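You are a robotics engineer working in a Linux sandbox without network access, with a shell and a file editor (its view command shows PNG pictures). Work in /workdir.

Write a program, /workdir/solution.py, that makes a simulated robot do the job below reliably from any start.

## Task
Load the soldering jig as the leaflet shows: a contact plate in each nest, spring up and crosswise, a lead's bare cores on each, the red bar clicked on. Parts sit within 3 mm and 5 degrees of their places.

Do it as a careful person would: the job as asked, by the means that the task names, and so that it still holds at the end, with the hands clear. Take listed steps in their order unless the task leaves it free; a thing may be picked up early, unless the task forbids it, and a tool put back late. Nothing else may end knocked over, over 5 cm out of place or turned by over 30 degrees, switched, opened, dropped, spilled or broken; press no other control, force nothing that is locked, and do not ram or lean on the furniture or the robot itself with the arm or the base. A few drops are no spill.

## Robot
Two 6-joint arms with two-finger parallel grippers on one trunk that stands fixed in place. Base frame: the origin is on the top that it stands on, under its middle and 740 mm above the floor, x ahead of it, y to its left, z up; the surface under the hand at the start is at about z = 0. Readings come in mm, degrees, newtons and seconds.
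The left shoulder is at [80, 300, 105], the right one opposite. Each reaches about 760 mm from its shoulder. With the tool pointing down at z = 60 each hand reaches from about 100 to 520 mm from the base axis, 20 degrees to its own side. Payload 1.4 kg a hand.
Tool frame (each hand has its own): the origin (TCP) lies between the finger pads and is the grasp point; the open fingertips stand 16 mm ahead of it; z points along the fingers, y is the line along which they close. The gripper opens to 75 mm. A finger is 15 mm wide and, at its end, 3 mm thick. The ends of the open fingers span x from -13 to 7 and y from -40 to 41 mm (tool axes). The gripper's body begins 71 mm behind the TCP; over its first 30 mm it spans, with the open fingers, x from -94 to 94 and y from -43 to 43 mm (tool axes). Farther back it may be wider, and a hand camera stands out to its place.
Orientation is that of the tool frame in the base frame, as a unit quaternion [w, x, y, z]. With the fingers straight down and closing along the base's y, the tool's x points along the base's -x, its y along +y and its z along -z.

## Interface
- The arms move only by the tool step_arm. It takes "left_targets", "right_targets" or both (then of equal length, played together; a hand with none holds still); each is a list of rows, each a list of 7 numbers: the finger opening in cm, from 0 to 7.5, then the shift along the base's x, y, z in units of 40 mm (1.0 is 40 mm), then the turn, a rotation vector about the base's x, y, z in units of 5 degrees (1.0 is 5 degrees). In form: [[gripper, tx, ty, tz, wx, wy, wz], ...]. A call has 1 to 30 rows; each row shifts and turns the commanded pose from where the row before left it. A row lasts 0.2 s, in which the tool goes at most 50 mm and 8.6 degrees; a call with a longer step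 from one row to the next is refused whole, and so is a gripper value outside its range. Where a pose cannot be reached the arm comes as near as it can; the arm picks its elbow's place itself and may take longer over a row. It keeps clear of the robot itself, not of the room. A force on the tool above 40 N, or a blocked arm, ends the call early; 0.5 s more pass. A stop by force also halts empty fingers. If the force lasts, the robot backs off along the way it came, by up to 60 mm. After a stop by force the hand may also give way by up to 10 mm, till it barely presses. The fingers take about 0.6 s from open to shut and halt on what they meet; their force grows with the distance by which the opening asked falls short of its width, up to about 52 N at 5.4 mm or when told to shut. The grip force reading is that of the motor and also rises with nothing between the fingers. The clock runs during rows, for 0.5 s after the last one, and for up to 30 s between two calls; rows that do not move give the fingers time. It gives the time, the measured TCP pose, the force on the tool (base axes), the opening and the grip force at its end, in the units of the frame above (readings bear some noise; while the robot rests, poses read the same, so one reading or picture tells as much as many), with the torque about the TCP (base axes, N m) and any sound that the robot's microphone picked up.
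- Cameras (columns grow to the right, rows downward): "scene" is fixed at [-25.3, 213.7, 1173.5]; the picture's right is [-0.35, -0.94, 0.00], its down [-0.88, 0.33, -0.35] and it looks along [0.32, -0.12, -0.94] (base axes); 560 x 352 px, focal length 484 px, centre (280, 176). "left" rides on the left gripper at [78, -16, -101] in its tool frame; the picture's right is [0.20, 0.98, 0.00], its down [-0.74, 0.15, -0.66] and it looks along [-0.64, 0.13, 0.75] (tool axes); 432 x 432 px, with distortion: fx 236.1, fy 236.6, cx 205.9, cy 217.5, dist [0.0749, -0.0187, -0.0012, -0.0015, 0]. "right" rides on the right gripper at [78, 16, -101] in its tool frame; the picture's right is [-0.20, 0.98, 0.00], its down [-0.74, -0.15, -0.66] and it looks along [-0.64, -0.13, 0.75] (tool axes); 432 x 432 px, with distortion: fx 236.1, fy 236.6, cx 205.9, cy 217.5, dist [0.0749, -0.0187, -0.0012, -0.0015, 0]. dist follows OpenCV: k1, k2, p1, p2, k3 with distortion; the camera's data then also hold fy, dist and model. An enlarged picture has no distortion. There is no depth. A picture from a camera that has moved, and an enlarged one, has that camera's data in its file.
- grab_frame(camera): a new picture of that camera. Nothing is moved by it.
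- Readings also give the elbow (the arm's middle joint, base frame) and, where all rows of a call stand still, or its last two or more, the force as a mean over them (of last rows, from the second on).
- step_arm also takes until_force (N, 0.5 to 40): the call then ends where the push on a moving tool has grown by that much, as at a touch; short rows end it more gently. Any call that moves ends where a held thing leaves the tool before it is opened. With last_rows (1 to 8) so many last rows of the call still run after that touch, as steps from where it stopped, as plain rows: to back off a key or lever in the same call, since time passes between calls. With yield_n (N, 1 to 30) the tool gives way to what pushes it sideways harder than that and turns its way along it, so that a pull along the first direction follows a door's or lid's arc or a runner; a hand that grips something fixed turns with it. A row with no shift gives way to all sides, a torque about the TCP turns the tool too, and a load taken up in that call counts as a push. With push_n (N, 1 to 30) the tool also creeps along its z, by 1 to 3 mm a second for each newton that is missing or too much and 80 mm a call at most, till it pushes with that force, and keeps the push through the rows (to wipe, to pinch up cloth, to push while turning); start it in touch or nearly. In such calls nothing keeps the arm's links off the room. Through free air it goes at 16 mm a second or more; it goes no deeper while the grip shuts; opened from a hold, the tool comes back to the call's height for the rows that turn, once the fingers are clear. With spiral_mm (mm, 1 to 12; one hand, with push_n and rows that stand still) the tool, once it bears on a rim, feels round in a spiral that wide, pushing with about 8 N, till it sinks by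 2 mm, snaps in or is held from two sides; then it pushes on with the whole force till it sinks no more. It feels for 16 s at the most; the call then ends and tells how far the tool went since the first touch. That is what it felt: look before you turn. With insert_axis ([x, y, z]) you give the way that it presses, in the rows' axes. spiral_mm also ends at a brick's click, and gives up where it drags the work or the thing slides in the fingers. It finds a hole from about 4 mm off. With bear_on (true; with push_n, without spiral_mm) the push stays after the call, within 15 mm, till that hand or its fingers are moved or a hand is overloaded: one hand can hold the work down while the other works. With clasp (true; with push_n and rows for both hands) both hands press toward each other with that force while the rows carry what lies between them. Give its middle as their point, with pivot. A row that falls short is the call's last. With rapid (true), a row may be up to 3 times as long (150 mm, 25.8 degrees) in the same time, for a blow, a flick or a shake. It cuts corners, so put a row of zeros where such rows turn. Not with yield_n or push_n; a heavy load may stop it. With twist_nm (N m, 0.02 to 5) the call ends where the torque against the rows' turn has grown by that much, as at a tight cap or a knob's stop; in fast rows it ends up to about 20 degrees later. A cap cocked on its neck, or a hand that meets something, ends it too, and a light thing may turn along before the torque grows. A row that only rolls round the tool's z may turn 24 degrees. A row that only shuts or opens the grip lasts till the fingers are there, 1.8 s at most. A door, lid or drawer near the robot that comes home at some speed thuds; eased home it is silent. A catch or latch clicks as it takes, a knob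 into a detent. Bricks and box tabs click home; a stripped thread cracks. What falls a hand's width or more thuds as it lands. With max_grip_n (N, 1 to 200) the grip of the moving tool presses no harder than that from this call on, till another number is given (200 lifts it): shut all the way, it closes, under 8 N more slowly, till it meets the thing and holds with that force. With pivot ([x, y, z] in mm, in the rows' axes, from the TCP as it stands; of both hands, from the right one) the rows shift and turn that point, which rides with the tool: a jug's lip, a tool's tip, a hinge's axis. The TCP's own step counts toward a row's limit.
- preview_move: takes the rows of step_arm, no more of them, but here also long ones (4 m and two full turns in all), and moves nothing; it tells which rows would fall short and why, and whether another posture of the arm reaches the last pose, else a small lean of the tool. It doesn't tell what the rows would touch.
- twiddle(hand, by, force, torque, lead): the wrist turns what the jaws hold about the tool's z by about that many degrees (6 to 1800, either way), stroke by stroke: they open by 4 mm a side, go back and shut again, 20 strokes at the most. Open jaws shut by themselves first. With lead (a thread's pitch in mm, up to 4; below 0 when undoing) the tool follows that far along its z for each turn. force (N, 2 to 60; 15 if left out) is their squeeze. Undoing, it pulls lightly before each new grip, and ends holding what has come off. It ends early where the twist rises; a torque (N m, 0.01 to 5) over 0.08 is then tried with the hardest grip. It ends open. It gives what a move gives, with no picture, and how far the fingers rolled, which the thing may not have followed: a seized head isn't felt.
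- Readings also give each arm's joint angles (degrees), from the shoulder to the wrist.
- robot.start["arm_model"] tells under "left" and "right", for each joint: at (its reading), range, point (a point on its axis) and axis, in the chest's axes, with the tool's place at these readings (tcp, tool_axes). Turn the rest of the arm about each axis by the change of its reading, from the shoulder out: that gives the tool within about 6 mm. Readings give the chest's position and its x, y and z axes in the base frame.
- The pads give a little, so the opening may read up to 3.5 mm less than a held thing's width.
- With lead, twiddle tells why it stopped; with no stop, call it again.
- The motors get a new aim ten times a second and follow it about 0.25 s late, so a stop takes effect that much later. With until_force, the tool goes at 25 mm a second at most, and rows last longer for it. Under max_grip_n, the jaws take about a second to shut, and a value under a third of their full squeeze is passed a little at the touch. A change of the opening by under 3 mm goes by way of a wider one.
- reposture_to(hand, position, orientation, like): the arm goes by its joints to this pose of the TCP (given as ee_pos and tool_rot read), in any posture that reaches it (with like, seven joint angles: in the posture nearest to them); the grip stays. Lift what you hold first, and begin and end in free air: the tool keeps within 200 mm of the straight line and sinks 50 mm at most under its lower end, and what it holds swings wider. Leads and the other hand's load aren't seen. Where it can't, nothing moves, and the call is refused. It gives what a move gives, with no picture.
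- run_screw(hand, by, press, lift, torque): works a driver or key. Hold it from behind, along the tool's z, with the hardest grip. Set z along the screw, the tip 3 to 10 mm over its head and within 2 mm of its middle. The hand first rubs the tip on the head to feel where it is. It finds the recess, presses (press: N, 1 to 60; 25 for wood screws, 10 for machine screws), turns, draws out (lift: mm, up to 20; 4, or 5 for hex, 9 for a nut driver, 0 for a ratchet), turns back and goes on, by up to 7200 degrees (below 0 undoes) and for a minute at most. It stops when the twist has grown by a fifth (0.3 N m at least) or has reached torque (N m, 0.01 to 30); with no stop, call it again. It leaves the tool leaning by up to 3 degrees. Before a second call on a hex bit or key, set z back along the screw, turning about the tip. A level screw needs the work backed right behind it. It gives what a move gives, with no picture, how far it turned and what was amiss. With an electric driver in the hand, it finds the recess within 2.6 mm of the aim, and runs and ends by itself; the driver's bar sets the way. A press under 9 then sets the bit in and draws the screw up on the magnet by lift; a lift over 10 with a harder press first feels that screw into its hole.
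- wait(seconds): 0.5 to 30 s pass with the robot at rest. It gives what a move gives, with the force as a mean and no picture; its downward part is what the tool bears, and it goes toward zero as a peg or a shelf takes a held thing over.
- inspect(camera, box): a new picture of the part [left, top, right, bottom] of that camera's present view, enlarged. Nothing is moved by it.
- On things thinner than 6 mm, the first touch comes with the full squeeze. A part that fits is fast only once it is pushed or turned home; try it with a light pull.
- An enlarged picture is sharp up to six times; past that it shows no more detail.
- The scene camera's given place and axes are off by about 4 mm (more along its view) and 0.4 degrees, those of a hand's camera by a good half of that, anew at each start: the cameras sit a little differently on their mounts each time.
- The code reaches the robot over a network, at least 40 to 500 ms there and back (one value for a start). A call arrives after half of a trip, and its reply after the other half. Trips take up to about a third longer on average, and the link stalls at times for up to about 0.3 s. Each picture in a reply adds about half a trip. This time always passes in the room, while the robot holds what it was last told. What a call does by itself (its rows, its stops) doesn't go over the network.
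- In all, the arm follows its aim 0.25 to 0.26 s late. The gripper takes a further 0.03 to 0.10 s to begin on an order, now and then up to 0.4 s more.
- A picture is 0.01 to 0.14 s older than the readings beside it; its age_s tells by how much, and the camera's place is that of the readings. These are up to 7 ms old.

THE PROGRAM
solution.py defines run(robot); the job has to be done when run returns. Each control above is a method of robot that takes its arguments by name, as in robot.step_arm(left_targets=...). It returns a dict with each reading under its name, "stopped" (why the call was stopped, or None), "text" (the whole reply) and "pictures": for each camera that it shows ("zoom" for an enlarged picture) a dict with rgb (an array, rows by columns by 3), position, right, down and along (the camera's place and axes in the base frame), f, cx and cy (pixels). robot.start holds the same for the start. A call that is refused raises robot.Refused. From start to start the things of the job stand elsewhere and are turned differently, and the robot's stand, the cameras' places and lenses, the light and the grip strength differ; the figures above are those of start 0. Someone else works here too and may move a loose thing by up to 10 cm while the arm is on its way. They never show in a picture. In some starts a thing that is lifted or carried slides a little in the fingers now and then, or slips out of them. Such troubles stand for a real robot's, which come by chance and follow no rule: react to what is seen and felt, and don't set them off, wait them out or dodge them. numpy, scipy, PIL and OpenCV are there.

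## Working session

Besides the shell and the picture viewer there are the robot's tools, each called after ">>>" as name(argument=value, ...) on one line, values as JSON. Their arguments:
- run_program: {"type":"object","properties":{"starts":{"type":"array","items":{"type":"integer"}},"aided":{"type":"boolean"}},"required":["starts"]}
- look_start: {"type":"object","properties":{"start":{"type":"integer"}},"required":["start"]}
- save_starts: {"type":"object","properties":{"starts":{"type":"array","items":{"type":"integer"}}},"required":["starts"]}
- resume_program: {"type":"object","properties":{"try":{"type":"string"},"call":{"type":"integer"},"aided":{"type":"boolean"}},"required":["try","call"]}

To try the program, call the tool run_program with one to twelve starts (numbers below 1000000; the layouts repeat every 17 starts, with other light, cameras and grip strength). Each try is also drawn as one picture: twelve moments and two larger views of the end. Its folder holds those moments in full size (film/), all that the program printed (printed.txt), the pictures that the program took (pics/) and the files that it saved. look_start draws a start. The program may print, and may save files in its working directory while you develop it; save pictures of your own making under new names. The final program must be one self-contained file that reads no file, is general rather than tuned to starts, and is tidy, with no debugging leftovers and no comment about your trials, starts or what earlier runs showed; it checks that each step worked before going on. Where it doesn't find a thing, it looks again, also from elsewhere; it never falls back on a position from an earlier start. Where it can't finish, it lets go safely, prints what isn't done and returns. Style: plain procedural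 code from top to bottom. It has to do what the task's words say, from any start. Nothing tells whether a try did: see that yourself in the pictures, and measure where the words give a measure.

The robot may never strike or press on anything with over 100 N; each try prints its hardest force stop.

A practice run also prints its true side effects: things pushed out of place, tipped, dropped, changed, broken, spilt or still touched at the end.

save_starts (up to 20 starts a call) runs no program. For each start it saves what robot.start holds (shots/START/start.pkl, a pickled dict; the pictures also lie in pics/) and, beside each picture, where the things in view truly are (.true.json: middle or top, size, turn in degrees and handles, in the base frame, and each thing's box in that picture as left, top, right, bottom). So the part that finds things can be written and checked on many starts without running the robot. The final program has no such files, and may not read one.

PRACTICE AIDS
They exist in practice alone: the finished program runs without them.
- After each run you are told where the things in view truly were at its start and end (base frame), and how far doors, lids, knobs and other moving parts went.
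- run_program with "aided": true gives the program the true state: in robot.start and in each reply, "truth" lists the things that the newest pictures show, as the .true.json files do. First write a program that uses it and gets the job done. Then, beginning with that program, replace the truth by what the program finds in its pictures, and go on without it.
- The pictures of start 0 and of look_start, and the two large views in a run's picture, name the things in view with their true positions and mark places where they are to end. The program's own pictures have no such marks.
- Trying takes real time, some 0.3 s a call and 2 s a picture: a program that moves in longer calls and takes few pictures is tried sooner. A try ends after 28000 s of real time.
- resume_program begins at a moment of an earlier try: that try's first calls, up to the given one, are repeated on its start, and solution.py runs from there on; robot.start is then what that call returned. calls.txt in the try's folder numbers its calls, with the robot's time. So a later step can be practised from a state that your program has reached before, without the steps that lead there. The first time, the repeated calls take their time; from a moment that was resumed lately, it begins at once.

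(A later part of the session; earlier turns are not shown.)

```bash
cd /workdir; cat src/p1_base.py src/p2_view.py
```

```text
"""Load the soldering jig: five contact plates, five leads, then the red clamp bar.

Lengths are in mm, angles in degrees, poses are 4 x 4 matrices. All places are given in the
jig's frame: the origin on the table under its middle, x toward the nests, z up. The hand
cameras measure everything against the jig, which also corrects the arms' own readings.
"""
import itertools
from types import SimpleNamespace

import cv2
import numpy as np
from scipy.ndimage import gaussian_filter1d
from scipy.spatial.transform import Rotation

# The jig.
BASE_HALF, BASE_TOP = (142.5, 155.0), 12.0
LANES = (-100.0, -50.0, 0.0, 50.0, 100.0)
NEST_X, NEST_RADIUS, NEST_TOP, NEST_FLOOR = 118.3, 17.3, 26.1, 22.0
COMB_X, COMB_TOP = (42.7, -83.8), 36.3
RAIL_X, RAIL_TOP = -100.8, 25.3
POST_X, POST_Y, POST_TOP, PIN_TOP = 21.8, 134.1, 31.7, 50.0

# The hand. A finger's sections are: z, its two ends in x, its thickness (tool frame).
TIP_Z, WIDE_OPEN = 16.0, 75.0
FINGER = np.array([(16, -4.8, 5.9, 2.6), (0, -18.5, 7.7, 4), (-15, -28, 8.8, 6),
                   (-36, -42, 10.3, 13.2), (-62, -60, 12, 24)])
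TUCKED = np.array([0.0, -3, 105, 70, 90, 0])                 # joints with the hand drawn in
FRICTION = np.array([0.32, 0.84, 0.54, 0.30, 0.31, 0.30])   # how far each joint trails its aim
PICTURE = 432

# The part of the table that is mapped, and the size of a map's cell.
MAP_RANGE, CELL = ((-440, 400), (-760, 760)), 2.0
TABLE_EDGE, BOARD_TOP = -685.0, 18.0

RANDOM = np.random.default_rng(0)


# ---------------------------------------------------------------------------------------------
# Geometry

def pose(shift=(0, 0, 0), turn=(0, 0, 0)):
    """Pose, or array of poses, from a shift and a rotation vector."""
    shift, turn = np.broadcast_arrays(np.asarray(shift, float), np.asarray(turn, float))
    result = np.zeros(shift.shape[:-1] + (4, 4))
    rotation = Rotation.from_rotvec(np.radians(turn).reshape(-1, 3)).as_matrix()
    result[..., :3, :3] = rotation.reshape(shift.shape[:-1] + (3, 3))
    result[..., :3, 3] = shift
    result[..., 3, 3] = 1
    return result


def frame(axes, origin):
    """Pose from its three axes and its origin."""
    result = pose(origin)
    result[:3, :3] = Rotation.from_matrix(np.transpose(axes)).as_matrix()
    return result


def inverse(T):
    return np.linalg.inv(T)


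def carry(T, points):
    """Points of a pose's own frame in the outer frame."""
    return np.asarray(points, float) @ np.swapaxes(T[..., :3, :3], -1, -2) + T[..., None, :3, 3]


def difference(T, start):
    """Shift and rotation vector, in outer axes, that lead from start to T."""
    rotation = T[..., :3, :3] @ np.swapaxes(start[..., :3, :3], -1, -2)
    turn = Rotation.from_matrix(rotation.reshape(-1, 3, 3)).as_rotvec(degrees=True)
    shift = T[..., :3, 3] - start[..., :3, 3]
    return np.concatenate([shift, turn.reshape(shift.shape)], -1)


def nudged(T, change):
    """The pose shifted, and turned about its own origin, in outer axes."""
    change = np.asarray(change, float)
    result = pose(turn=change[..., 3:]) @ T
    result[..., :3, 3] = T[..., :3, 3] + change[..., :3]
    return result


def raised(T, height):
    return pose((0, 0, height)) @ T


def unit(vector):
    return vector / np.linalg.norm(vector, axis=-1, keepdims=True)


def yaw_of(T):
    return np.degrees(np.arctan2(T[..., 1, 0], T[..., 0, 0]))


def tilt_of(T):
    return np.degrees(np.arccos(np.clip(T[..., 2, 2], -1, 1)))


def wrapped(angle):
    return (angle + 180) % 360 - 180


def hand_pose(point, yaw=0.0, pitch=0.0):
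    """Tool pose, fingers down. Its camera looks along yaw; pitch leans the fingers that way."""
    return pose(point, (0, 0, yaw)) @ pose(turn=(0, 180 - pitch, 0))


# ---------------------------------------------------------------------------------------------
# The arms

# What makes the true pose differ from the readings, and how large each part may be:
# the arm's place beside the jig, joint offsets, the hand's seat, sag, and play in the joints.
ERROR_SIZE = np.array([14, 10, 4, 0.3, 0.6, 2.5] + [0.01, 0.7, 1.0, 2.5, 1.5, 3.5]
                      + [1.5, 1.5, 1.5, 0.25, 0.25, 0.5] + [0.01, 0.3, 0.4, 0.5, 0.5, 0.01]
                      + [0.04, 0.03, 0.03, 0.03, 0.04, 0.04])
ERROR_MEAN = np.array([0, 0, 0, 0, -0.4] + [0.0] * 19 + [0.07, 0, 0, 0.02, 0.03, 0.02])


def new_arm(robot, side):
    """Everything known about one arm: its chain of joints, its state and its corrections."""
    start = robot.start
    model = start["arm_model"][side]
    joints = [i for i, axis in enumerate(model["axis"]) if any(axis)]
    chest = frame(start["chest axes"], start["chest position"])
    axes = unit(np.array(model["axis"])[joints]) @ chest[:3, :3].T
    points = carry(chest, np.array(model["point"])[joints])
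    screws = np.zeros((6, 4, 4))
    screws[:, :3, :3] = np.cross(np.eye(3), axes[:, None])
    screws[:, :3, 3] = np.cross(points, axes)
    zero = np.array(model["at"])[joints]
    arm = SimpleNamespace(
        robot=robot, side=side, outward=1 if side == "left" else -1, joints=joints, axes=axes,
        points=points, screws=screws, zero=zero, limits=np.array(model["range"])[joints].T,
        tool=chest @ frame(model["tool_axes"], model["tcp"]), base=pose((-350, 0, 0)),
        fix=np.eye(4), errors=ERROR_MEAN.copy(), doubt=np.eye(len(ERROR_SIZE)), sightings=[],
        q=zero, slack=np.zeros(6), trim=np.zeros(6),
        opening=WIDE_OPEN, held=None)
    take_readings(arm, start)
    arm.aim, arm.aim_q = arm.read, arm.q
    lens = start["pictures"][side]
    arm.lens, arm.mount = lens, inverse(arm.read) @ camera_pose(lens)
    arm.camera = arm.mount
    return arm


def camera_pose(picture):
    return frame([picture["right"], picture["down"], picture["along"]], picture["position"])


def chain(arm, q):
    """Tool pose in the robot's frame as the motors see it, with the joints' axes and places."""
    angles = np.radians(q - arm.zero)[..., None, None]
    T = np.broadcast_to(np.eye(4), np.shape(q)[:-1] + (4, 4))
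    axes, points = [], []
    for j, screw in enumerate(arm.screws):
        axes.append(T[..., :3, :3] @ arm.axes[j])
        points.append(T[..., :3, :3] @ arm.points[j] + T[..., :3, 3])
        angle = angles[..., j, :, :]
        T = T @ (np.eye(4) + np.sin(angle) * screw + (1 - np.cos(angle)) * (screw @ screw))
    return T @ arm.tool, np.stack(axes, -2), np.stack(points, -2)


def true_chain(arm, q, slack=0.0, errors=None):
    """Like chain, but where the tool truly is, in the jig's frame."""
    errors = arm.errors if errors is None else errors
    place, offset, seat, sag, play = np.split(errors, 5, -1)
    T, axes, points = chain(arm, q)
    hand = T[..., :3, 3] - 44 * T[..., :3, 0] - 100 * T[..., :3, 2]
    load = np.zeros(np.shape(q))
    for mass, beyond in ((points[..., 2, :], 2), (points[..., 3, :], 3), (hand, 5)):
        lever = np.cross(mass[..., None, :] - points, (0, 0, -1))
        load[..., :beyond] += (lever * axes).sum(-1)[..., :beyond] / 300
    T, axes, points = chain(arm, q + offset + sag * load + play * slack)
    base = arm.fix @ arm.base @ pose(place[..., :3], place[..., 3:])
    return (base @ T @ pose(seat[..., :3], seat[..., 3:]),
            axes @ np.swapaxes(base[..., :3, :3], -1, -2), carry(base, points))


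def tool_pose(arm):
    return true_chain(arm, arm.q, arm.slack)[0]


def solve(arm, target, q=None, model=true_chain, rounds=9):
    """Joint angles for tool poses, and whether each pose is in reach with room to spare."""
    if q is None:
        local = inverse(arm.base) @ target
        wrist = carry(local, [(-44, 0, -166)])[..., 0, :] - arm.points[0]
        bearing = np.degrees(np.arctan2(wrist[..., 1], wrist[..., 0]))
        roll = wrapped(np.degrees(np.arctan2(-local[..., 0, 1], local[..., 1, 1])) - bearing)
        q = np.tile([0.0, 20, 85, 65, 90, 0], target.shape[:-2] + (1,))
        q[..., 0], q[..., 5] = bearing * np.sign(arm.axes[0, 2]), roll * np.sign(arm.axes[5, 2])
    for _ in range(rounds):
        T, axes, points = model(arm, q)
        miss = difference(target, T)
        motion = np.concatenate([np.radians(np.cross(axes, T[..., None, :3, 3] - points)), axes], -1)
        normal = motion @ np.swapaxes(motion, -1, -2) + 1e-4 * np.eye(6)
        step = np.linalg.solve(normal, motion @ miss[..., None])[..., 0]
        q = q + step / np.maximum(1, np.abs(step).max(-1, keepdims=True) / 25)
    return q, (np.abs(miss).max(-1) < 0.5) & (spare(arm, q) > 2.5)


def spare(arm, q):
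    """How far the joints are from the nearest end of their ranges."""
    return np.minimum(q - arm.limits[0], arm.limits[1] - q).min(-1)


def take_readings(arm, reply):
    w, x, y, z = reply[arm.side + "_tool_rot"]
    arm.read = pose(reply[arm.side + "_ee_pos"],
                    Rotation.from_quat([x, y, z, w]).as_rotvec(degrees=True))
    coarse = np.array(reply[arm.side + "_joint angles"])[arm.joints]
    q = solve(arm, arm.read, coarse, chain, 2)[0]
    arm.slack = np.clip(arm.slack - (q - arm.q) / 0.2, -1, 1)
    arm.q, arm.width = q, reply[arm.side + "_width"]
    arm.force = np.array(reply[arm.side + "_force"])


def send(arm, path, opening=None, **options):
    """Command a list of joint vectors, one a row or more. Returns the reply and whether all ran."""
    arm.opening = arm.opening if opening is None else opening
    aims, last = [], arm.aim_q
    for q in path:
        between = chain(arm, np.linspace(last, q, 9))[0]
        steps = difference(between[1:], between[:-1])
        size = np.maximum(np.linalg.norm(steps[:, :3], axis=1) / 42,
                          np.linalg.norm(steps[:, 3:], axis=1) / 7.6).max() * 8
        aims += list(np.linspace(last, q, int(size) + 2)[1:])
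        last = q
    for first in range(0, len(aims), 30):
        poses = np.concatenate([[arm.aim], chain(arm, np.array(aims[first:first + 30]))[0]])
        steps = difference(poses[1:], poses[:-1]) / (40, 40, 40, 5, 5, 5)
        rows = [[float(arm.opening) / 10] + step.tolist() for step in steps]
        reply = arm.robot.step_arm(**{arm.side + "_targets": rows}, **options)
        take_readings(arm, reply)
        if reply["stopped"] or any("out of reach" in key for key in reply):
            arm.aim, arm.aim_q, arm.trim = arm.read, arm.q, np.zeros(6)
            return reply, False
        arm.aim, arm.aim_q = poses[-1], aims[first:first + 30][-1]
    return reply, True


def tremor(q, rows=8, size=1.6):
    """A dying tremor about q. It shakes the joints free of their friction, so they settle on q."""
    swing = FRICTION * (1, 1, -1, 1, 1, 1) * RANDOM.choice((-1, 1))
    return [q + swing * (-1) ** k * part for k, part in enumerate(np.linspace(size, 0.6, rows))] + [q]


def leading(arm, path):
    """Aims that run ahead of a path of joint vectors by what the joints trail."""
    steps = np.diff([arm.q] + list(path), axis=0)
    return list(path + FRICTION * np.tanh(steps / 0.15) + arm.trim)


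def glide(arm, target, step=15.0, settle=True, opening=None):
    """Move the tool along a straight line. Returns whether it got there."""
    here = tool_pose(arm)
    change = difference(target, here)
    count = int(max(np.linalg.norm(change[:3]) / step, np.linalg.norm(change[3:]) / 6)) + 1
    line = nudged(here, np.linspace(0, 1, count + 1)[1:, None] * change)
    path = solve(arm, line, np.tile(arm.q, (count, 1)))[0]
    if spare(arm, path).min() < 0.5:
        return False
    aims = leading(arm, path) + (tremor(path[-1] + arm.trim) if settle else [])
    done = send(arm, aims, opening)[1]
    if done and settle:
        arm.trim = np.clip(arm.trim + 0.25 * (path[-1] - arm.q), -1.5, 1.5)
    return done


def set_fingers(arm, opening, **options):
    """Open or shut the fingers where the hand stands."""
    return send(arm, [arm.aim_q] * (2 + int(abs(opening - arm.width) / 25)), opening, **options)[0]


# ---------------------------------------------------------------------------------------------
# Pictures

def finger_corners(width, grow=0.0):
    """Corners of both fingers' sections in the tool frame: finger, section, corner, xyz."""
    return np.array([[[(x, side * (width / 2 + y), z + grow) for x in (back - grow, front + grow)
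                       for y in (-grow, thick + grow)] for z, back, front, thick in FINGER]
                     for side in (-1, 1)])


def to_pixels(view, points):
    """Pixel coordinates of points given in the camera's frame."""
    depth = np.maximum(points[..., 2:], 5)
    return points[..., :2] / depth * view.f + view.centre


def project(view, points):
    return to_pixels(view, carry(inverse(view.pose), points))


def look(arm, point=None, zoom=1.0):
    """Take a picture with the hand's camera, enlarged about a point if one is given."""
    half = PICTURE / 2 / zoom
    centre = np.full(2, PICTURE / 2)
    if point is not None:
        x, y, z = carry(inverse(tool_pose(arm) @ arm.camera), [point])[0]
        ray = np.array([x, y]) / max(z, 5)
        ray *= 1 + arm.lens.get("dist", [0])[0] * min(ray @ ray, 1)
        centre = np.clip(ray * arm.lens["f"] + (arm.lens["cx"], arm.lens["cy"]), half, PICTURE - half)
    box = [int(round(edge)) for edge in (*(centre - half), *(centre + half))]
    for _ in range(3):
        picture = arm.robot.inspect(camera=arm.side, box=box)["pictures"]["zoom"]
        if np.abs(difference(camera_pose(picture), arm.read @ arm.mount)).max() < 4:
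            break
        take_readings(arm, arm.robot.wait(seconds=0.5))
    view = SimpleNamespace(
        arm=arm, rgb=picture["rgb"], f=picture["f"], width=arm.width, slack=arm.slack,
        centre=np.array([picture["cx"], picture["cy"]]) - 0.5, maps={}, q=arm.q)
    place_view(view)
    return view


def place_view(view):
    """Set a view's camera pose from what is known of its arm, and mask out the hand."""
    arm = view.arm
    view.pose = true_chain(arm, view.q, view.slack)[0] @ arm.camera
    view.free = np.ones(view.rgb.shape[:2], np.uint8)
    pieces = [finger[k:k + 2].reshape(-1, 3) for finger in finger_corners(view.width, 1.0)
              for k in range(len(FINGER) - 1)]
    pieces.append(np.array(list(itertools.product((-90, 4), (-70, 70), (-63, -130)))))
    for piece in pieces:
        corners = to_pixels(view, carry(inverse(arm.camera), piece))
        cv2.fillConvexPoly(view.free, cv2.convexHull(np.rint(corners).astype(np.int32)), 0)


def sample(image, pixels, outside=0.0):
    """Image values at an array of pixel coordinates."""
    flat = np.clip(pixels, -99, 9999).reshape(-1, 2).astype(np.float32)
    padded = np.concatenate([flat, np.zeros((-len(flat) % 1024, 2), np.float32)]).reshape(-1, 1024, 2)
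    values = cv2.remap(image.astype(np.float32, copy=False), padded, None, cv2.INTER_LINEAR,
                       borderMode=cv2.BORDER_CONSTANT, borderValue=outside)
    return values.reshape((-1,) + image.shape[2:])[:len(flat)].reshape(pixels.shape[:-1] + image.shape[2:])
```

```bash
cd /workdir; cat src/p3_fit.py src/p4_shapes.py src/p5_move.py
```

```text
# ---------------------------------------------------------------------------------------------
# Fitting a known shape to pictures
#
# A shape is a function of the camera's place that lists the edges seen from there. A row holds
# a point, the edge's direction, and a mix of log colours that is higher on the edge's left.

BLUE, RED, COPPER, CRIMSON, ANY = np.array([(0, 0, 1), (1, 0, 0), (1, 0, -1), (1, -1, 0), (0, 0, 0)])


def line(start, end, spacing, colour):
    start, end = np.array(start, float), np.array(end, float)
    count = int(np.linalg.norm(end - start) / spacing) + 1
    points = start + (np.arange(count)[:, None] + 0.5) / count * (end - start)
    return np.hstack([points, np.tile(np.r_[unit(end - start), colour], (count, 1))])


def ring(centre, radius, count, colour):
    """A level circle, with the colour higher inside when seen from above."""
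    angles = np.arange(count) * 2 * np.pi / count
    outward = np.c_[np.cos(angles), np.sin(angles), 0 * angles]
    return np.hstack([centre + radius * outward, np.cross((0, 0, 1), outward),
                      np.tile(colour, (count, 1))])


def rectangle(x0, x1, y0, y1, z, spacing, colour):
    corners = [(x0, y0, z), (x1, y0, z), (x1, y1, z), (x0, y1, z)]
    return np.vstack([line(corners[k - 1], corners[k], spacing, colour) for k in range(4)])


def box_outline(eye, low, high, spacing, colour):
    """The outline of a box as seen from eye, with the colour higher inside."""
    ends = np.array([low, high], float)
    facing, edges = np.array([eye < ends[0], eye > ends[1]]), [np.zeros((0, 9))]
    for k, a, b in itertools.product(range(3), (0, 1), (0, 1)):
        i, j = (k + 1) % 3, (k + 2) % 3
        if facing[a, i] != facing[b, j]:
            corners = ends.copy()
            corners[:, i], corners[:, j] = ends[a, i], ends[b, j]
            if np.cross(corners[1] - corners[0], ends.mean(0) - corners[0]) @ (eye - corners[0]) < 0:
                corners = corners[::-1]
            edges.append(line(*corners, spacing, colour))
    return np.vstack(edges)


def rod_outline(eye, start, end, radii, spacing, colour):
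    """The two sides of a round rod as seen from eye, with the colour higher inside."""
    start, end = np.array(start, float), np.array(end, float)
    left = unit(np.cross(eye - start, end - start))
    first, last = np.broadcast_to(radii, 2)
    return np.vstack([line(start - first * left, end - last * left, spacing, colour),
                      line(end + last * left, start + first * left, spacing, colour)])


def unhidden(edges, eye, low, high):
    """The edges that a box does not hide from eye."""
    rays = eye - edges[:, :3] + 1e-9
    crossings = np.sort([(low - edges[:, :3]) / rays, (high - edges[:, :3]) / rays], axis=0)
    return edges[np.maximum(crossings[0].max(1), 0.003) > crossings[1].min(1)]


def log_colours(view, blur):
    """The picture's log colours, blurred by about so many pixels."""
    level = int(round(2 * np.log2(blur)))
    if level not in view.maps:
        view.maps[level] = cv2.GaussianBlur(np.log(view.rgb.astype(np.float32) + 12), (0, 0),
                                            2 ** (level / 2))
    return view.maps[level]


def profiles(view, shape, T, spread, bins, grain):
    """Edge strength in bins across each visible edge, and how far a nudge of T moves the edge.

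    The bins span the spread of the pose, but are no finer than grain (mm) or a pixel allows.
    """
    rows = shape(carry(inverse(T), [view.pose[:3, 3]])[0])
    points = carry(T, rows[:, :3])
    local = carry(inverse(view.pose), points)
    pixels = to_pixels(view, local)
    seen = (sample(view.free, pixels) > 0.99) & (local[:, 2] > 30)
    if seen.sum() < 4:
        return np.zeros((0, 2 * bins + 1)), np.zeros((0, 6))
    rows, points, local, pixels = rows[seen], points[seen], local[seen], pixels[seen]
    along = unit(project(view, points + 0.1 * rows[:, 3:6] @ T[:3, :3].T) - pixels + 1e-9)
    left = along[:, ::-1] * (1, -1)
    slope = np.c_[left, -(left * local[:, :2]).sum(1) / local[:, 2]] * view.f / local[:, 2:]
    slope = slope @ view.pose[:3, :3].T
    motion = np.hstack([slope, np.radians(np.cross(points - T[:3, 3], slope))])
    reach = 2.5 * np.sqrt(np.percentile(((motion @ spread) * motion).sum(1), 75))
    width = max(0.8, reach / bins, grain * view.f / np.median(local[:, 2]))
    places = pixels[:, None] + left[:, None] * width * np.arange(-bins - 0.5, bins + 1)[:, None]
    steps = np.diff(sample(log_colours(view, width), places), axis=1)
    colour = rows[:, None, 6:]
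    strength = np.where(colour.any(-1), (steps * colour).sum(-1), np.abs(steps).max(-1))
    free = sample(view.free, places) > 0.99
    return strength * (free[:, 1:] & free[:, :-1]), motion / width


def gather(views, *arguments):
    return [np.vstack(part) for part in zip(*[profiles(view, *arguments) for view in views])]


def search(views, shape, T, spread, grain):
    """Coarse fit: draw poses about T and close in on those whose edges find most support."""
    bins = 24
    for blurs in ((2.5, 2, 1.5, 1), (2, 1.5, 1)):
        strength, motion = gather(views, shape, T, spread, bins, grain)
        if not len(strength):
            break
        mean = np.zeros(6)
        for blur in blurs:
            support = gaussian_filter1d(np.clip(strength, 0, 0.12), blur, axis=1)
            support[:, [0, -1]] = 0.01
            draws = RANDOM.multivariate_normal(mean, spread, 1200)
            hits = np.clip(np.rint(draws @ motion.T).astype(int) + bins, 0, 2 * bins)
            best = draws[np.argsort(-support[np.arange(len(support)), hits].sum(1))[:36]]
            mean, spread = best.mean(0), 1.3 * np.cov(best.T)
        T, spread = nudged(T, mean), 1.5 * spread
    return T


def refine(views, shape, T, spread, grain, expected=None):
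    """Fine fit from T, held near the expected pose by its spread.

    Gives the pose, what the pictures tell of it (an inverse covariance), the count of edges
    in view, and the share of them that were found.
    """
    expected, bins = T if expected is None else expected, 4
    stiffness = np.linalg.inv(spread)
    for coarse in (2.5, 1.6, 1, 1):
        strength, motion = gather(views, shape, T, 0 * spread, bins, grain * coarse)
        before, middle, after = strength[:, :-2], strength[:, 1:-1], strength[:, 2:]
        peaks = (middle > before) & (middle >= after) & (middle > 0.025)
        worth = peaks * np.clip(middle, 0, 0.3) * np.exp(-(np.arange(1 - bins, bins) / 3.5) ** 2)
        pick = np.arange(len(worth)), worth.argmax(1)
        bend = np.minimum(before - 2 * middle + after, -1e-6)[pick]
        offsets = pick[1] + 1 - bins + 0.5 * (before - after)[pick] / bend
        found = peaks[pick]
        offsets, drift, change = offsets * found, difference(T, expected), np.zeros(6)
        for tolerance in (1.5, 1, 0.7, 0.7, 0.7):
            weights = found / (1 + ((offsets - motion @ change) / tolerance) ** 2) ** 2
            told = motion.T @ (motion * weights[:, None])
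            change = np.linalg.solve(told + stiffness, motion.T @ (weights * offsets) - stiffness @ drift)
        T = nudged(T, change)
    return SimpleNamespace(pose=T, told=told, edges=len(weights), found=weights,
                           share=weights.sum() / max(len(weights), 1))


def fit(views, shape, T, spread, grain, tries=1):
    """The best of the fine fits from T itself and from some coarse fits."""
    starts = [T] + [search(views, shape, T, spread, grain) for _ in range(tries)]
    return max((refine(views, shape, start, spread, grain, T) for start in starts), key=merit)


def best_guess(views, shape, guesses, spread, grain, keep=4):
    """The best fine fit from among many guesses at the pose."""
    def support(T):
        strength = gather(views, shape, T, 0 * spread, 1, 2.5 * grain)[0]
        return (np.clip(strength.max(1), 0, 0.15) - 0.03).sum() / (len(strength) + 1) ** 0.5

    return max((refine(views, shape, T, spread, grain) for T in sorted(guesses, key=support)[-keep:]),
               key=merit)


def merit(result):
    return (result.share - 0.15) * result.edges ** 0.5


def spread_of(shift, turn, axes=np.eye(4)):
    """Covariance of a pose from the sizes of its errors along and about the axes of a pose."""
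    sizes = np.kron(np.eye(2), axes[:3, :3]) * np.r_[np.broadcast_to(shift, 3), np.broadcast_to(turn, 3)]
    return sizes @ sizes.T


# ---------------------------------------------------------------------------------------------
# Shapes

def comb_teeth():
    """Corners x0, x1, y0, y1 of the tops of the combs' teeth."""
    ends = [-115] + [lane + side for lane in LANES for side in (-6.5, 6.5)] + [115]
    return [(x - 5, x + 5, y0, y1) for x in COMB_X for y0, y1 in zip(ends[::2], ends[1::2])]


JIG_EDGES = np.vstack(
    [rectangle(-BASE_HALF[0], BASE_HALF[0], -BASE_HALF[1], BASE_HALF[1], BASE_TOP, 8, -BLUE),
     rectangle(RAIL_X - 2, RAIL_X + 2, -118, 118, RAIL_TOP, 8, BLUE)]
    + [rectangle(*tooth, COMB_TOP, 5, BLUE) for tooth in comb_teeth()]
    + [ring((NEST_X, lane, NEST_TOP), NEST_RADIUS, 24, BLUE) for lane in LANES]
    + [ring((POST_X, y, POST_TOP), 9, 16, BLUE) for y in (-POST_Y, POST_Y)])


def jig_shape(eye):
    return JIG_EDGES


def fingertip_shape(eye):
    """Outline of the ends of the wide open fingers, in the tool frame."""
    edges = []
    for side in (-1, 1):
        corners = ([(front, thick, z) for z, _, front, thick in FINGER[2::-1]]
                   + [(FINGER[0, 2], 0, TIP_Z)] + [(back, 0, z) for z, back, _, _ in FINGER[:3]])
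        corners = (np.array(corners) + (0, WIDE_OPEN / 2 + 0.4, 0)) * (1, side, 1)
        edges += [line(a, b, np.linalg.norm(b - a) / 7.5, -side * RED)
                  for a, b in zip(corners, corners[1:])]
    return np.vstack(edges)


# A plate: the origin is under its disc, the spring stands along y, its foot points to -x.
DISC_RADIUS, DISC_TOP = 13.3, 3.0
SPRING_X = -3.0
CROSSBAR = np.array([(SPRING_X - 0.45, -14, 10.3), (SPRING_X + 0.45, 14, 14)])
STEM = np.array([(SPRING_X - 0.45, -2.7, 3.5), (SPRING_X + 0.45, 2.7, 10.3)])
NOTCHES = np.array([180, 102, 19, -52, -126])
RIVETS = ((-8.2, 0), (1.3, 8.2), (6.8, 5), (5, -7.1), (-4.6, -7.2))


def disc_shape(eye, notched=False):
    """The outline of a plate's black disc."""
    edges = ring((0, 0, 0), DISC_RADIUS, 60, -RED)
    if notched:
        angles = np.degrees(np.arctan2(edges[:, 1], edges[:, 0]))
        apart = np.abs(wrapped(angles[:, None] - NOTCHES)).min(1)
        edges[apart < 4, :2] *= 0.83
        edges = edges[(apart < 4) | (apart > 13)]
    from_below = eye[2] < DISC_TOP / 2
    wall_seen = ((eye - edges[:, :3])[:, :2] * edges[:, :2]).sum(1) > 0
    edges[:, 2] = np.where(wall_seen == from_below, DISC_TOP - 0.2, 0.2)
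    edges[:, 3:6] *= -1 if from_below else 1
    return edges


def plate_shape(eye):
    spring = np.vstack([box_outline(eye, *CROSSBAR, 2.5, ANY)]
                       + [line((SPRING_X, y, 4.5), (SPRING_X, y, 9), 2, ANY) for y in STEM[:, 1]])
    if eye[2] < DISC_TOP / 2:
        return np.vstack([disc_shape(eye, True), unhidden(spring, eye, (-12, -12, 0), (12, 12, DISC_TOP))]
                         + [ring((x, y, 0), 2.0, 8, -COPPER) for x, y in RIVETS])
    face = np.vstack([disc_shape(eye, True)]
                     + [ring((x, y, DISC_TOP + 0.4), 2.1, 8, COPPER) for x, y in RIVETS])
    return np.vstack([spring, unhidden(unhidden(face, eye, *CROSSBAR), eye, *STEM)])


# A lead: the origin is the middle of its grommet, x runs to the bare cores, the red one at +y.
CABLE_RADIUS, GROMMET_RADIUS, SHEATH_END, CORES_END = 3.0, 6.5, 166.5, 204.0


def lead_shape(eye):
    edges = [rod_outline(eye, (x0, 0, 0), (x1, 0, 0), radii, spacing, -RED)
             for x0, x1, radii, spacing in (
                 (-6.8, -3.4, (3.9, GROMMET_RADIUS), 0.7), (-3.2, -1, GROMMET_RADIUS, 1),
                 (1, 3.8, GROMMET_RADIUS, 1), (6, 8.5, 3.7, 1.5), (11, SHEATH_END, CABLE_RADIUS, 5))]
    for side, colour in ((1, CRIMSON), (-1, -CRIMSON)):
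        edges += [rod_outline(eye, (-9.5, side * 2.6, 0), (-18, side * 6.4, 0), 1.0, 1.8, colour),
                  rod_outline(eye, (180, side * 2.6, 0), (CORES_END, side * 5, 0), 1.0, 4, colour)]
    for x, y, forward, colour in ((SHEATH_END, 1.9, -1, CRIMSON), (SHEATH_END, -1.9, -1, -CRIMSON),
                                  (CORES_END, 0, 1, -RED), (CORES_END, -5, 1, -CRIMSON)):
        across = forward * 0.6 * unit(np.cross(eye - (x, y, 0), (1, 0, 0)))
        edges.append(line((x, y, 0) - across, (x, y, 0) + across, 0.5, colour))
    return np.vstack(edges)


# The bar: the origin is under its middle, x runs along it.
BEAM = np.array([(-146, -10.9, 0), (146, 10.9, 9.9)])
HANDLE = np.array([(-29.4, -7, 9.9), (29.4, 7, 27.6)])


def bar_shape(eye):
    beam = np.vstack([box_outline(eye, *BEAM, 6, CRIMSON)]
                     + [ring((x, 0, BEAM[1, 2]), 3.8, 12, -RED) for x in (-POST_Y, POST_Y)])
    return np.vstack([unhidden(beam, eye, *HANDLE), box_outline(eye, *HANDLE, 2.5, ANY)])


# ---------------------------------------------------------------------------------------------
# Keeping clear

BODY = np.array([(x, y, z) for y in (-50, -25, 0, 25, 50) for z in (-71, -101)
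                 for x in np.linspace(-94, 8, 6)]
                + [(x, y, z) for y in (-37, -12, 12, 37)
                   for x, z in ((94, -87), (62, -115), (110, -105), (35, -120))])


def map_points(height, cell=CELL):
    """The points of a level map of the table, rows along x and columns along y."""
    x, y = np.meshgrid(*[np.arange(low, high, cell) for low, high in MAP_RANGE], indexing="ij")
    return np.stack([x, y, np.full(x.shape, float(height))], -1).astype(np.float32)


def map_cells(points):
    """Row and column of the map's cells under some points."""
    return tuple(np.clip(np.rint((points[..., k] - low) / CELL), 0, (high - low) / CELL - 1).astype(int)
                 for k, (low, high) in enumerate(MAP_RANGE))


def widened(heights, margin):
    size = 2 * int(round(margin / CELL)) + 1
    return cv2.dilate(heights, cv2.getStructuringElement(cv2.MORPH_ELLIPSE, (size, size)))


def fixed_heights(arms):
    """Height map of the jig and of what must be left alone: leaflet, stock, walls and robot."""
    x, y, heights = map_points(0).transpose(2, 0, 1)
    parts = [((abs(x) < BASE_HALF[0]) & (abs(y) < BASE_HALF[1]), BASE_TOP),
             ((abs(x - RAIL_X) < 3) & (abs(y) < 119), RAIL_TOP),
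             (np.hypot(x - POST_X, abs(y) - POST_Y) < 10, POST_TOP),
             (np.hypot(x - POST_X, abs(y) - POST_Y) < 4, PIN_TOP),
             ((x > 160) & (abs(y) < 215), np.minimum(10 + 2 * (x - 160), 275)),
             (x > 215, 90), ((x > 345) | (y > 685), 2000)]
    parts += [((abs(x - comb) < 6) & (abs(y) < 119), COMB_TOP) for comb in COMB_X]
    parts += [(np.hypot(x - NEST_X, y - lane) < NEST_RADIUS, NEST_TOP) for lane in LANES]
    for point, radius, top in [((20, 0, 0), 55, 2000)] + [(arm.points[0], 60, 130) for arm in arms]:
        place = carry(arms[0].base, [point])[0]
        parts.append((np.hypot(x - place[0], y - place[1]) < radius, top))
    for inside, top in parts:
        heights = np.maximum(heights, inside * top)
    return heights.astype(np.float32)


def loose_heights(job, without=None):
    """Height map of the boards and of the parts that lie about."""
    heights = np.zeros_like(job.fixed)
    for thing in job.things:
        if thing is not without:
            points = carry(thing.pose, thing.kind.points)
            np.maximum.at(heights, map_cells(points), points[:, 2])
    return np.maximum(widened(heights, 3), job.boards)


def obstacles(job, without=None):
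    """The height maps against which the fingers, the hand's body and the arm are checked."""
    loose = loose_heights(job, without)
    everything = np.maximum(job.fixed, loose)
    return SimpleNamespace(fixed=job.fixed, loose=loose, everything=everything,
                           near=widened(everything, 12), far=job.far)


def finger_points(opening):
    levels = np.array([16, 12, 8, 4, 0, -7, -15, -25, -36, -48, -60])
    back, front, thick = [np.interp(-levels, -FINGER[:, 0], column) for column in FINGER.T[1:]]
    return np.array([(x, side * (opening / 2 + y), z) for z, x0, x1, t in zip(levels, back, front, thick)
                     for x in np.linspace(x0, x1, 4) for y in (0, t) for side in (-1, 1)])


def height_over(heights, points):
    """The least height of the points, along their last axis, over a height map."""
    return (points[..., 2] - heights[map_cells(points)]).min(-1)


def body_clearance(arm, q, room):
    """Tool poses for joint angles, and the room left under the hand's body and the wrist."""
    T, _, joints = true_chain(arm, q)
    wrist = np.concatenate([joints[..., 3:5, :], carry(T, [(-44, 0, -130)])], -2)
    return T, np.minimum(height_over(room.near, carry(T, BODY)), height_over(room.far, wrist) - 40)


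def clearance(arm, q, room):
    """The room left under the whole hand and what it holds."""
    T, gap = body_clearance(arm, q, room)
    points = finger_points(arm.opening)[::3]
    if arm.held:
        points = np.vstack([points, carry(arm.grip, arm.held.kind.hull)])
    return np.minimum(gap, height_over(room.near, carry(T, points)))


def travel(job, arm, goal, settle=False):
    """Go to joint angles by the lowest of several arched routes that stays clear."""
    room = obstacles(job, arm.held)
    arches = [(0, 0), (0, 4), (0, 8), (0.25, 6), (0, 14), (0.5, 10), (0.3, 20), (1, 8), (1, 22)]
    routes = np.array([[arm.q] + [q + (TUCKED - q) * (0, fold, fold, fold, fold, 0) - (0, lift, 0, 0, 0, 0)
                                  for q in (arm.q, goal)] + [goal] for fold, lift in arches])
    dense = np.concatenate([np.linspace(routes[:, k], routes[:, k + 1], count, axis=1)
                            for k, count in enumerate((8, 30, 8))], 1)
    gaps, places = clearance(arm, dense, room), true_chain(arm, dense)[0][..., :3, 3]
    wanted = np.minimum.reduce([np.full(gaps.shape, 25.0)] + [
        gaps[:, [end]] + 0.25 * np.linalg.norm(places - places[:, [end]], axis=-1) for end in (0, -1)])
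    best = np.argmax(np.minimum((gaps - wanted).min(1), -2))
    route = list(routes[best, 1:]) if best else [goal]
    arm.fix, arm.trim = np.eye(4), np.array([0, -0.2, 0, 0, 0, 0])
    return send(arm, leading(arm, route) + (tremor(goal + arm.trim) if settle else [goal]))[1]


def park(job, arm):
    """Draw the hand in and turn the arm outward, clear of the work."""
    outward = 50 * arm.outward * np.sign(arm.axes[0, 2])
    goal = TUCKED + (outward, 0, 0, 0, 0, 0)
    if np.abs(arm.q - goal).max() > 5:
        travel(job, arm, goal)


def take_turn(job, arm):
    """Make way for one arm: only one is over the work at a time."""
    for other in job.arms:
        if other is not arm:
            park(job, other)
```

```bash
cd /workdir; cat src/p6_find.py src/p7_parts.py
```

```text
# ---------------------------------------------------------------------------------------------
# Finding the jig, and correcting the arms by it

def features(view):
    """How black, how bright red and how brown each pixel of a view is, from 0 to 1."""
    if "features" not in view.maps:
        colours = log_colours(view, 1)
        warmth = colours[..., 0] - colours[..., 1]
        warmth -= min(np.percentile(warmth[view.free > 0], 10), 0.15)
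        hollow = cv2.morphologyEx(colours[..., 0], cv2.MORPH_BLACKHAT, np.ones((61, 61)))
        black = np.clip(2 * hollow - 0.8, 0, 1) * np.clip(1.4 - 4 * warmth, 0, 1)
        view.maps["features"] = np.dstack([black, 4 * warmth - 2.4, 2.5 * warmth]).clip(0, 1)
    return view.maps["features"]


def from_above(views, height, cell=CELL):
    """Maps of the three features at one height, as means over the views, and their weight."""
    points = map_points(height, cell)
    total, weight = np.zeros_like(points), np.zeros_like(points[..., :1])
    for view in views:
        eye = view.pose[:3, 3].astype(np.float32)
        near = np.ix_(abs(points[:, 0, 0] - eye[0]) < 1.6 * eye[2], abs(points[0, :, 1] - eye[1]) < 1.6 * eye[2])
        local = (points[near] - eye) @ view.pose[:3, :3].astype(np.float32)
        if local.size:
            pixels = to_pixels(view, local)
            steepness = (eye[2] - height) ** 2 / (local ** 2).sum(-1)
            worth = (sample(view.free, pixels) * (local[..., 2] > 30) * steepness ** 2)[..., None]
            total[near] += worth * sample(features(view), pixels)
            weight[near] += worth
    return (*np.moveaxis(total / (weight + 2e-3), -1, 0), weight[..., 0])


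def rough_jig(views):
    """Pose of the big brown base in the frame that the views are placed in."""
    cell = 5.0
    _, _, brown, weight = from_above(views, BASE_TOP, cell)
    brown = (brown - 0.42) * np.minimum(weight * 20, 1)
    offsets = cell * np.stack(np.mgrid[-48:49, -48:49], -1)
    options = []
    for yaw in range(-24, 25, 4):
        outside = (np.abs(offsets @ pose(turn=(0, 0, yaw))[:2, :2]) - BASE_HALF).max(-1)
        template = np.select([outside < -30, outside < 0, outside < 25], [0.3, 1.0, -1.0], 0.0)
        score = cv2.filter2D(brown, -1, template / template.clip(0).sum(), borderType=cv2.BORDER_CONSTANT)
        place = map_points(0, cell)[np.unravel_index(score.argmax(), score.shape)]
        options.append((score.max(), pose(place, (0, 0, yaw))))
    return max(options, key=lambda option: option[0])


def jig_as_seen(arm, view, errors):
    """The nudge by which the jig would seem displaced in a view, were these the arm's errors."""
    truly = true_chain(arm, np.broadcast_to(view.q, errors.shape[:-1] + (6,)), view.slack, errors)[0]
    return difference(view.pose @ inverse(truly @ arm.camera), np.eye(4))


def sensitivity(arm, view):
    """How the jig seems displaced in a view: now, and for each unit of each error's size."""
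    trials = arm.errors + np.vstack([np.zeros(len(ERROR_SIZE)), 0.1 * np.diag(ERROR_SIZE)])
    seen = jig_as_seen(arm, view, trials)
    return seen[0], (seen[1:] - seen[0]).T / 0.1


def wobble(view, shift, turn):
    """Spread of the jig's seeming pose that comes of a small unknown shift and turn of the hand."""
    lever = np.eye(6)
    lever[:3, 3:] = np.radians(np.cross(np.eye(3), view.pose[:3, 3] + 100 * view.pose[:3, 2]))
    return lever @ spread_of(shift, turn) @ lever.T


def learn_errors(arm):
    """Fit the arm's errors to all its sightings of the jig."""
    for _ in range(3):
        normal, pull = np.eye(len(ERROR_SIZE)), (ERROR_MEAN - arm.errors) / ERROR_SIZE
        for view, doubt in arm.sightings:
            miss, slope = sensitivity(arm, view)
            trust = np.linalg.inv(doubt)
            trust /= 1 + miss @ trust @ miss / 60 * (len(arm.sightings) > 4)
            normal += slope.T @ trust @ slope
            pull -= slope.T @ trust @ miss
        arm.doubt = np.linalg.inv(normal)
        arm.errors = arm.errors + ERROR_SIZE * (arm.doubt @ pull)


def sight_jig(view):
    """Fit the jig in a view and learn from it. Returns whether it was recognised."""
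    arm = view.arm
    place_view(view)
    slope = sensitivity(arm, view)[1]
    spread = slope @ arm.doubt @ slope.T + wobble(view, 1.0, 0.2)
    result = fit([view], jig_shape, np.eye(4), spread, 0.4, tries=1 if len(arm.sightings) > 2 else 5)
    if result.edges < 120 or result.share < 0.45:
        return False
    view.pose = inverse(result.pose) @ view.pose
    doubt = np.linalg.inv(result.told / 2 + 1e-3 * np.eye(6)) + wobble(view, 0.4, 0.06)
    arm.sightings.append((SimpleNamespace(**vars(view)), doubt))
    learn_errors(arm)
    return True


def edges_in_sight(arm, T):
    """How many of the jig's edges the camera would show clear of the fingers, from tool poses."""
    x, y, z = np.moveaxis(carry(inverse(T @ arm.camera), JIG_EDGES[:, :3]), -1, 0)
    return ((abs(x) < 0.8 * z) & (y > -0.8 * z) & (y < 0.25 * z) & (z < 420)
            & ((y < -0.2 * z) | (abs(x) > 0.25 * z))).sum(-1)


def swing_pose(arm, bearing, radius, height, pitch=0.0, turn=0.0):
    """Tool pose by its bearing (outward of straight ahead) and distance from the shoulder."""
    angle = np.radians(bearing * arm.outward)
    point = arm.points[0] * (1, 1, 0) + (radius * np.cos(angle), radius * np.sin(angle), height)
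    return arm.base @ hand_pose(point, bearing * arm.outward + turn, pitch)


def find_fingertips(arm, view):
    """Correct the camera's place on the hand by where it shows the open fingers."""
    seen = SimpleNamespace(**{**vars(view), "pose": arm.camera, "free": np.ones_like(view.free)})
    result = fit([seen], fingertip_shape, np.eye(4), spread_of((2, 2, 2.5), 0.15), 0.3, tries=4)
    if result.share > 0.5:
        arm.camera = inverse(result.pose) @ arm.camera
    return result.share > 0.5


def first_look(job):
    """Look round with the hands drawn in. Finds the fingertips and, roughly, the jig."""
    for arm in job.arms:
        for bearing in (0, 25, 45):
            send(arm, [solve(arm, swing_pose(arm, bearing, 225, 135))[0]], WIDE_OPEN)
            if find_fingertips(arm, look(arm, carry(tool_pose(arm), [(0, 0, 5)])[0], 2.2)):
                break
    for pitch, radius, height in ((0, 225, 135), (20, 300, 160)):
        for arm in job.arms:
            for bearing in (-58, -20, 18, 55):
                send(arm, [solve(arm, swing_pose(arm, bearing, radius, height, pitch))[0]], 0)
                job.views.append(look(arm))
        score, jig = rough_jig(job.views)
        if score > 0.12:
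            for arm in job.arms:
                arm.base = inverse(jig) @ arm.base
            return True
    return False


def calibrate(job, arm):
    """Look at the jig from varied postures till the arm's errors are known."""
    take_turn(job, arm)
    count = 1500
    points = RANDOM.uniform((-230, -300, 95), (90, 300, 150), (count, 3))
    poses = (pose(points, np.outer(RANDOM.uniform(-150, 150, count), (0, 0, 1)))
             @ pose(turn=np.outer(180 - RANDOM.uniform(-25, 30, count), (0, 1, 0)))
             @ pose(turn=np.outer(RANDOM.uniform(-15, 15, count), (1, 0, 0))))
    q, usable = solve(arm, poses)
    shown = edges_in_sight(arm, poses) * usable * (clearance(arm, q, obstacles(job)) > 45)
    options, used = q[np.argsort(-shown)[:max(12, min(120, (shown > 190).sum()))]], []
    goal = options[0]
    while len(arm.sightings) < 7 and len(used) < 14:
        travel(job, arm, goal)
        view = look(arm)
        job.views.append(view)
        sight_jig(view)
        used.append(goal)
        apart = np.linalg.norm((options[:, None] - used) * (1, 1, 1, 1, 1, 0.4), axis=-1).min(1)
        goal = options[apart.argmax()]
    for view in job.views:
        place_view(view)
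    return len(arm.sightings) >= 4


def survey(job, offset=0.0):
    """Photograph the table within reach of both arms; offset varies the viewpoints."""
    views = []
    for arm in job.arms:
        take_turn(job, arm)
        set_fingers(arm, 0)
        room = obstacles(job)
        for radius, height, pitch, bearings in ((215, 135, 0, (60, 20, -20, -58)),
                                                (345, 125, 0, (-66, -40, -14, 12, 38, 64)),
                                                (440, 125, 20, (46, 20, -6, -30, -54))):
            for bearing in bearings:
                q, usable = solve(arm, swing_pose(arm, bearing + offset * 12, radius + abs(offset) * 15,
                                                  height, pitch, offset * 25))
                if usable and clearance(arm, q, room) > 25 and travel(job, arm, q):
                    views.append(look(arm))
    return views


def new_job(robot):
    arms = [new_arm(robot, side) for side in ("left", "right")]
    return SimpleNamespace(arms=arms, things=[], views=[])


def set_up(job):
    """Find the jig and correct both arms by it. Returns whether that worked."""
    if not first_look(job):
        return False
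    job.fixed = fixed_heights(job.arms)
    job.far, job.boards = widened(job.fixed, 46), np.zeros_like(job.fixed)
    return all([calibrate(job, arm) for arm in job.arms])


# ---------------------------------------------------------------------------------------------
# Finding the parts

def match(maps, template, yaws):
    """Best score of a template at each cell, over maps by height and yaws, with height and yaw."""
    offsets = CELL * np.stack(np.mgrid[-80:81, -80:81], -1)
    best = np.zeros((3,) + map_points(0).shape[:2], np.float32)
    for yaw in yaws:
        kernel = template(*np.abs(offsets @ pose(turn=(0, 0, yaw))[:2, :2]).transpose(2, 0, 1))
        kernel = kernel / np.where(kernel > 0, (kernel > 0).sum(), (kernel < 0).sum())
        for height, image in maps.items():
            score = cv2.filter2D(image, -1, kernel, borderType=cv2.BORDER_CONSTANT)
            better = score > best[0]
            best[0][better], best[1][better], best[2][better] = score[better], height, yaw
    return best


def blot(image, points, margin):
    """Set a map to zero round some points."""
    for row, column in zip(*map_cells(points)):
        cv2.circle(image, (int(column), int(row)), int(margin / CELL), 0, -1)


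def spot_parts(job, views):
    """List the parts that the views seem to show, likeliest first, and map the boards."""
    job.things = [thing for thing in job.things if thing.place is not None]
    layers = {height: from_above(views, height) for height in (4, 12, 20, 28)}
    allowed = widened(job.fixed, 8) < 60
    allowed[map_points(0)[..., 1] < TABLE_EDGE] = False
    black = {height: layer[0] * allowed for height, layer in layers.items()}
    red = {12: layers[12][1] * allowed}
    for kind, maps in ((BAR, red), (LEAD, black), (PLATE, black)):
        for thing in job.things:
            for image in maps.values():
                blot(image, carry(thing.pose, thing.kind.points), 7)
        score, heights, yaws = match(maps, kind.template, kind.yaws)
        for count in range(kind.count + 2):
            cell = np.unravel_index(score.argmax(), score.shape)
            needed = sum(thing.kind is kind for thing in job.things) < kind.count
            if score[cell] < (0.2 if needed else 0.45):
                break
            T = pose(map_points(heights[cell])[cell], (0, 0, yaws[cell])) @ pose(-kind.middle)
            job.things.append(SimpleNamespace(kind=kind, pose=T, place=None, seen_by=None, failures=0,
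                                              score=score[cell]))
            blot(score, carry(T, kind.points), 12)
    _, red, brown, weight = layers[20]
    wood = ((brown > 0.4) & (red < 0.3) & (widened(job.fixed, 8) == 0)).astype(np.uint8)
    job.boards = BOARD_TOP * cv2.morphologyEx(wood, cv2.MORPH_OPEN, np.ones((5, 5))).astype(np.float32)
    job.unseen = weight < 0.05


def darkest_spot(view, point):
    """The ray, from the camera, to the middle of the plate-sized dark patch nearest a point."""
    scale = view.f / np.linalg.norm(point - view.pose[:3, 3])
    red = log_colours(view, 2)[..., 0]
    red = np.where(view.free, red, np.median(red))
    dark = cv2.GaussianBlur(red, (0, 0), 16 * scale) - cv2.GaussianBlur(red, (0, 0), 6 * scale)
    pixels = np.dstack(np.mgrid[:PICTURE, :PICTURE][::-1])
    dark *= np.exp(-((pixels - project(view, [point])) ** 2).sum(-1) / (30 * scale) ** 2)
    pixel = pixels[np.unravel_index(dark.argmax(), dark.shape)]
    return unit(view.pose[:3, :3] @ np.r_[(pixel - view.centre) / view.f, 1])


def locate_plate(views, T):
    """A plate's pose, however it lies: first its disc, then which way that faces and is turned."""
    middle = carry(T, [PLATE.middle])[0]
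    normal, pull = 0.02 * np.eye(3), 0.02 * middle
    for view in views:
        ray = darkest_spot(view, middle)
        across = np.eye(3) - np.outer(ray, ray)
        normal, pull = normal + across, pull + across @ view.pose[:3, 3]
    middle, results = np.linalg.solve(normal, pull), []
    for leans in ([(0, 0)], [(yaw, 40) for yaw in range(0, 360, 60)] + [(yaw, 85) for yaw in range(0, 180, 45)]):
        starts = [pose(middle, (0, 0, yaw)) @ pose(turn=(tilt, 0, 0)) @ pose(-PLATE.middle) for yaw, tilt in leans]
        discs = [fit(views, disc_shape, start, spread_of(2.5, (12, 12, 0.1), start), 0.3, 2) for start in starts]
        guesses = [disc.pose @ pose(PLATE.middle, (flip, 0, 0)) @ pose(-PLATE.middle, (0, 0, spin))
                   for disc in sorted(discs, key=merit)[-2:] for flip in (0, 180) for spin in range(0, 360, 10)]
        results.append(best_guess(views, plate_shape, guesses, spread_of(2, 6), 0.22))
        if results[0].share > 0.6:
            break
    return max(results, key=merit)


def cable_shape(eye):
    return rod_outline(eye, (20, 0, 0), (SHEATH_END - 15, 0, 0), CABLE_RADIUS, 4, -RED)


def locate_lead(views, T):
    """A lead's pose: first the line of its cable, then which end is which, then its roll."""
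    T = T @ pose(LEAD.middle)
    centred = lambda eye: cable_shape(eye + LEAD.middle) - np.r_[LEAD.middle, np.zeros(6)]
    T = fit(views, centred, T, spread_of((0.1, 4, 5), (0.1, 4, 2), T), 0.4, 3).pose
    spread = spread_of((2, 1, 1), (15, 1, 0.5), T)
    guesses = [T @ pose((shift, 0, 0), (0, 0, turn)) @ pose(-LEAD.middle)
               for shift in np.arange(-36, 37, 2.5) for turn in (0, 180)]
    T = best_guess(views, lead_shape, guesses, spread, 0.35, 6).pose
    guesses = [T @ pose((shift, 0, 0), (roll, 0, 0)) for shift in (-2, 0, 2) for roll in range(0, 360, 30)]
    return best_guess(views, lead_shape, guesses, spread_of((2, 1, 1), (15, 1, 0.5), T), 0.3)


def locate_bar(views, T):
    return fit(views, bar_shape, T, spread_of((7, 4, 3), (3, 1.5, 1.5), T), 0.35, 4)


def cloud(*boxes):
    """Points all through some boxes, each given by two corners."""
    return np.vstack([np.stack(np.meshgrid(*[np.linspace(a, b, int((b - a) / 4) + 2)
                                             for a, b in zip(*box)]), -1).reshape(-1, 3) for box in boxes])


PLATE = SimpleNamespace(
    name="plate", count=5, shape=plate_shape, locate=locate_plate, middle=np.array([0, 0, 1.5]),
    template=lambda x, y: np.select([np.hypot(x, y) < 11.5, abs(np.hypot(x, y) - 19) < 3], [1, -1]),
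    yaws=[0], points=np.vstack([cloud(CROSSBAR, ((-8, -8, 0), (8, 8, 3))), ring((0, 0, 3), 13, 16, ANY)[:, :3]]),
    hull=np.vstack([ring((0, 0, 0), DISC_RADIUS, 12, ANY)[:, :3], CROSSBAR]))
LEAD = SimpleNamespace(
    name="lead", count=5, shape=lead_shape, locate=locate_lead, middle=np.array([82.0, 0, 0]),
    template=lambda x, y: (x < 86) * np.select([y < 2.5, abs(y - 9) < 2], [1, -1]), yaws=range(0, 180, 3),
    points=cloud(((-38, -10, 0), (-16, 10, 2)), ((-16, -4, 0), (4, 4, 5)), ((4, -2, 0), (208, 2, 3))),
    hull=np.array([(-38, -11, -2), (-38, 11, -2), (0, 0, -6.5), (208, -5, -1), (208, 5, -1)]
                  + [(x, 0, -3) for x in range(20, 200, 20)]))
BAR = SimpleNamespace(
    name="bar", count=1, shape=bar_shape, locate=locate_bar, middle=np.array([0, 0, 12.0]),
    template=lambda x, y: np.select([(x < 146) & (y < 10), (x < 156) & (y < 22)], [1, -1]),
    yaws=range(0, 180, 3), points=cloud(BEAM, HANDLE),
    hull=np.array([(x, y, 0) for x in np.linspace(-146, 146, 15) for y in (-11, 11)]))
```

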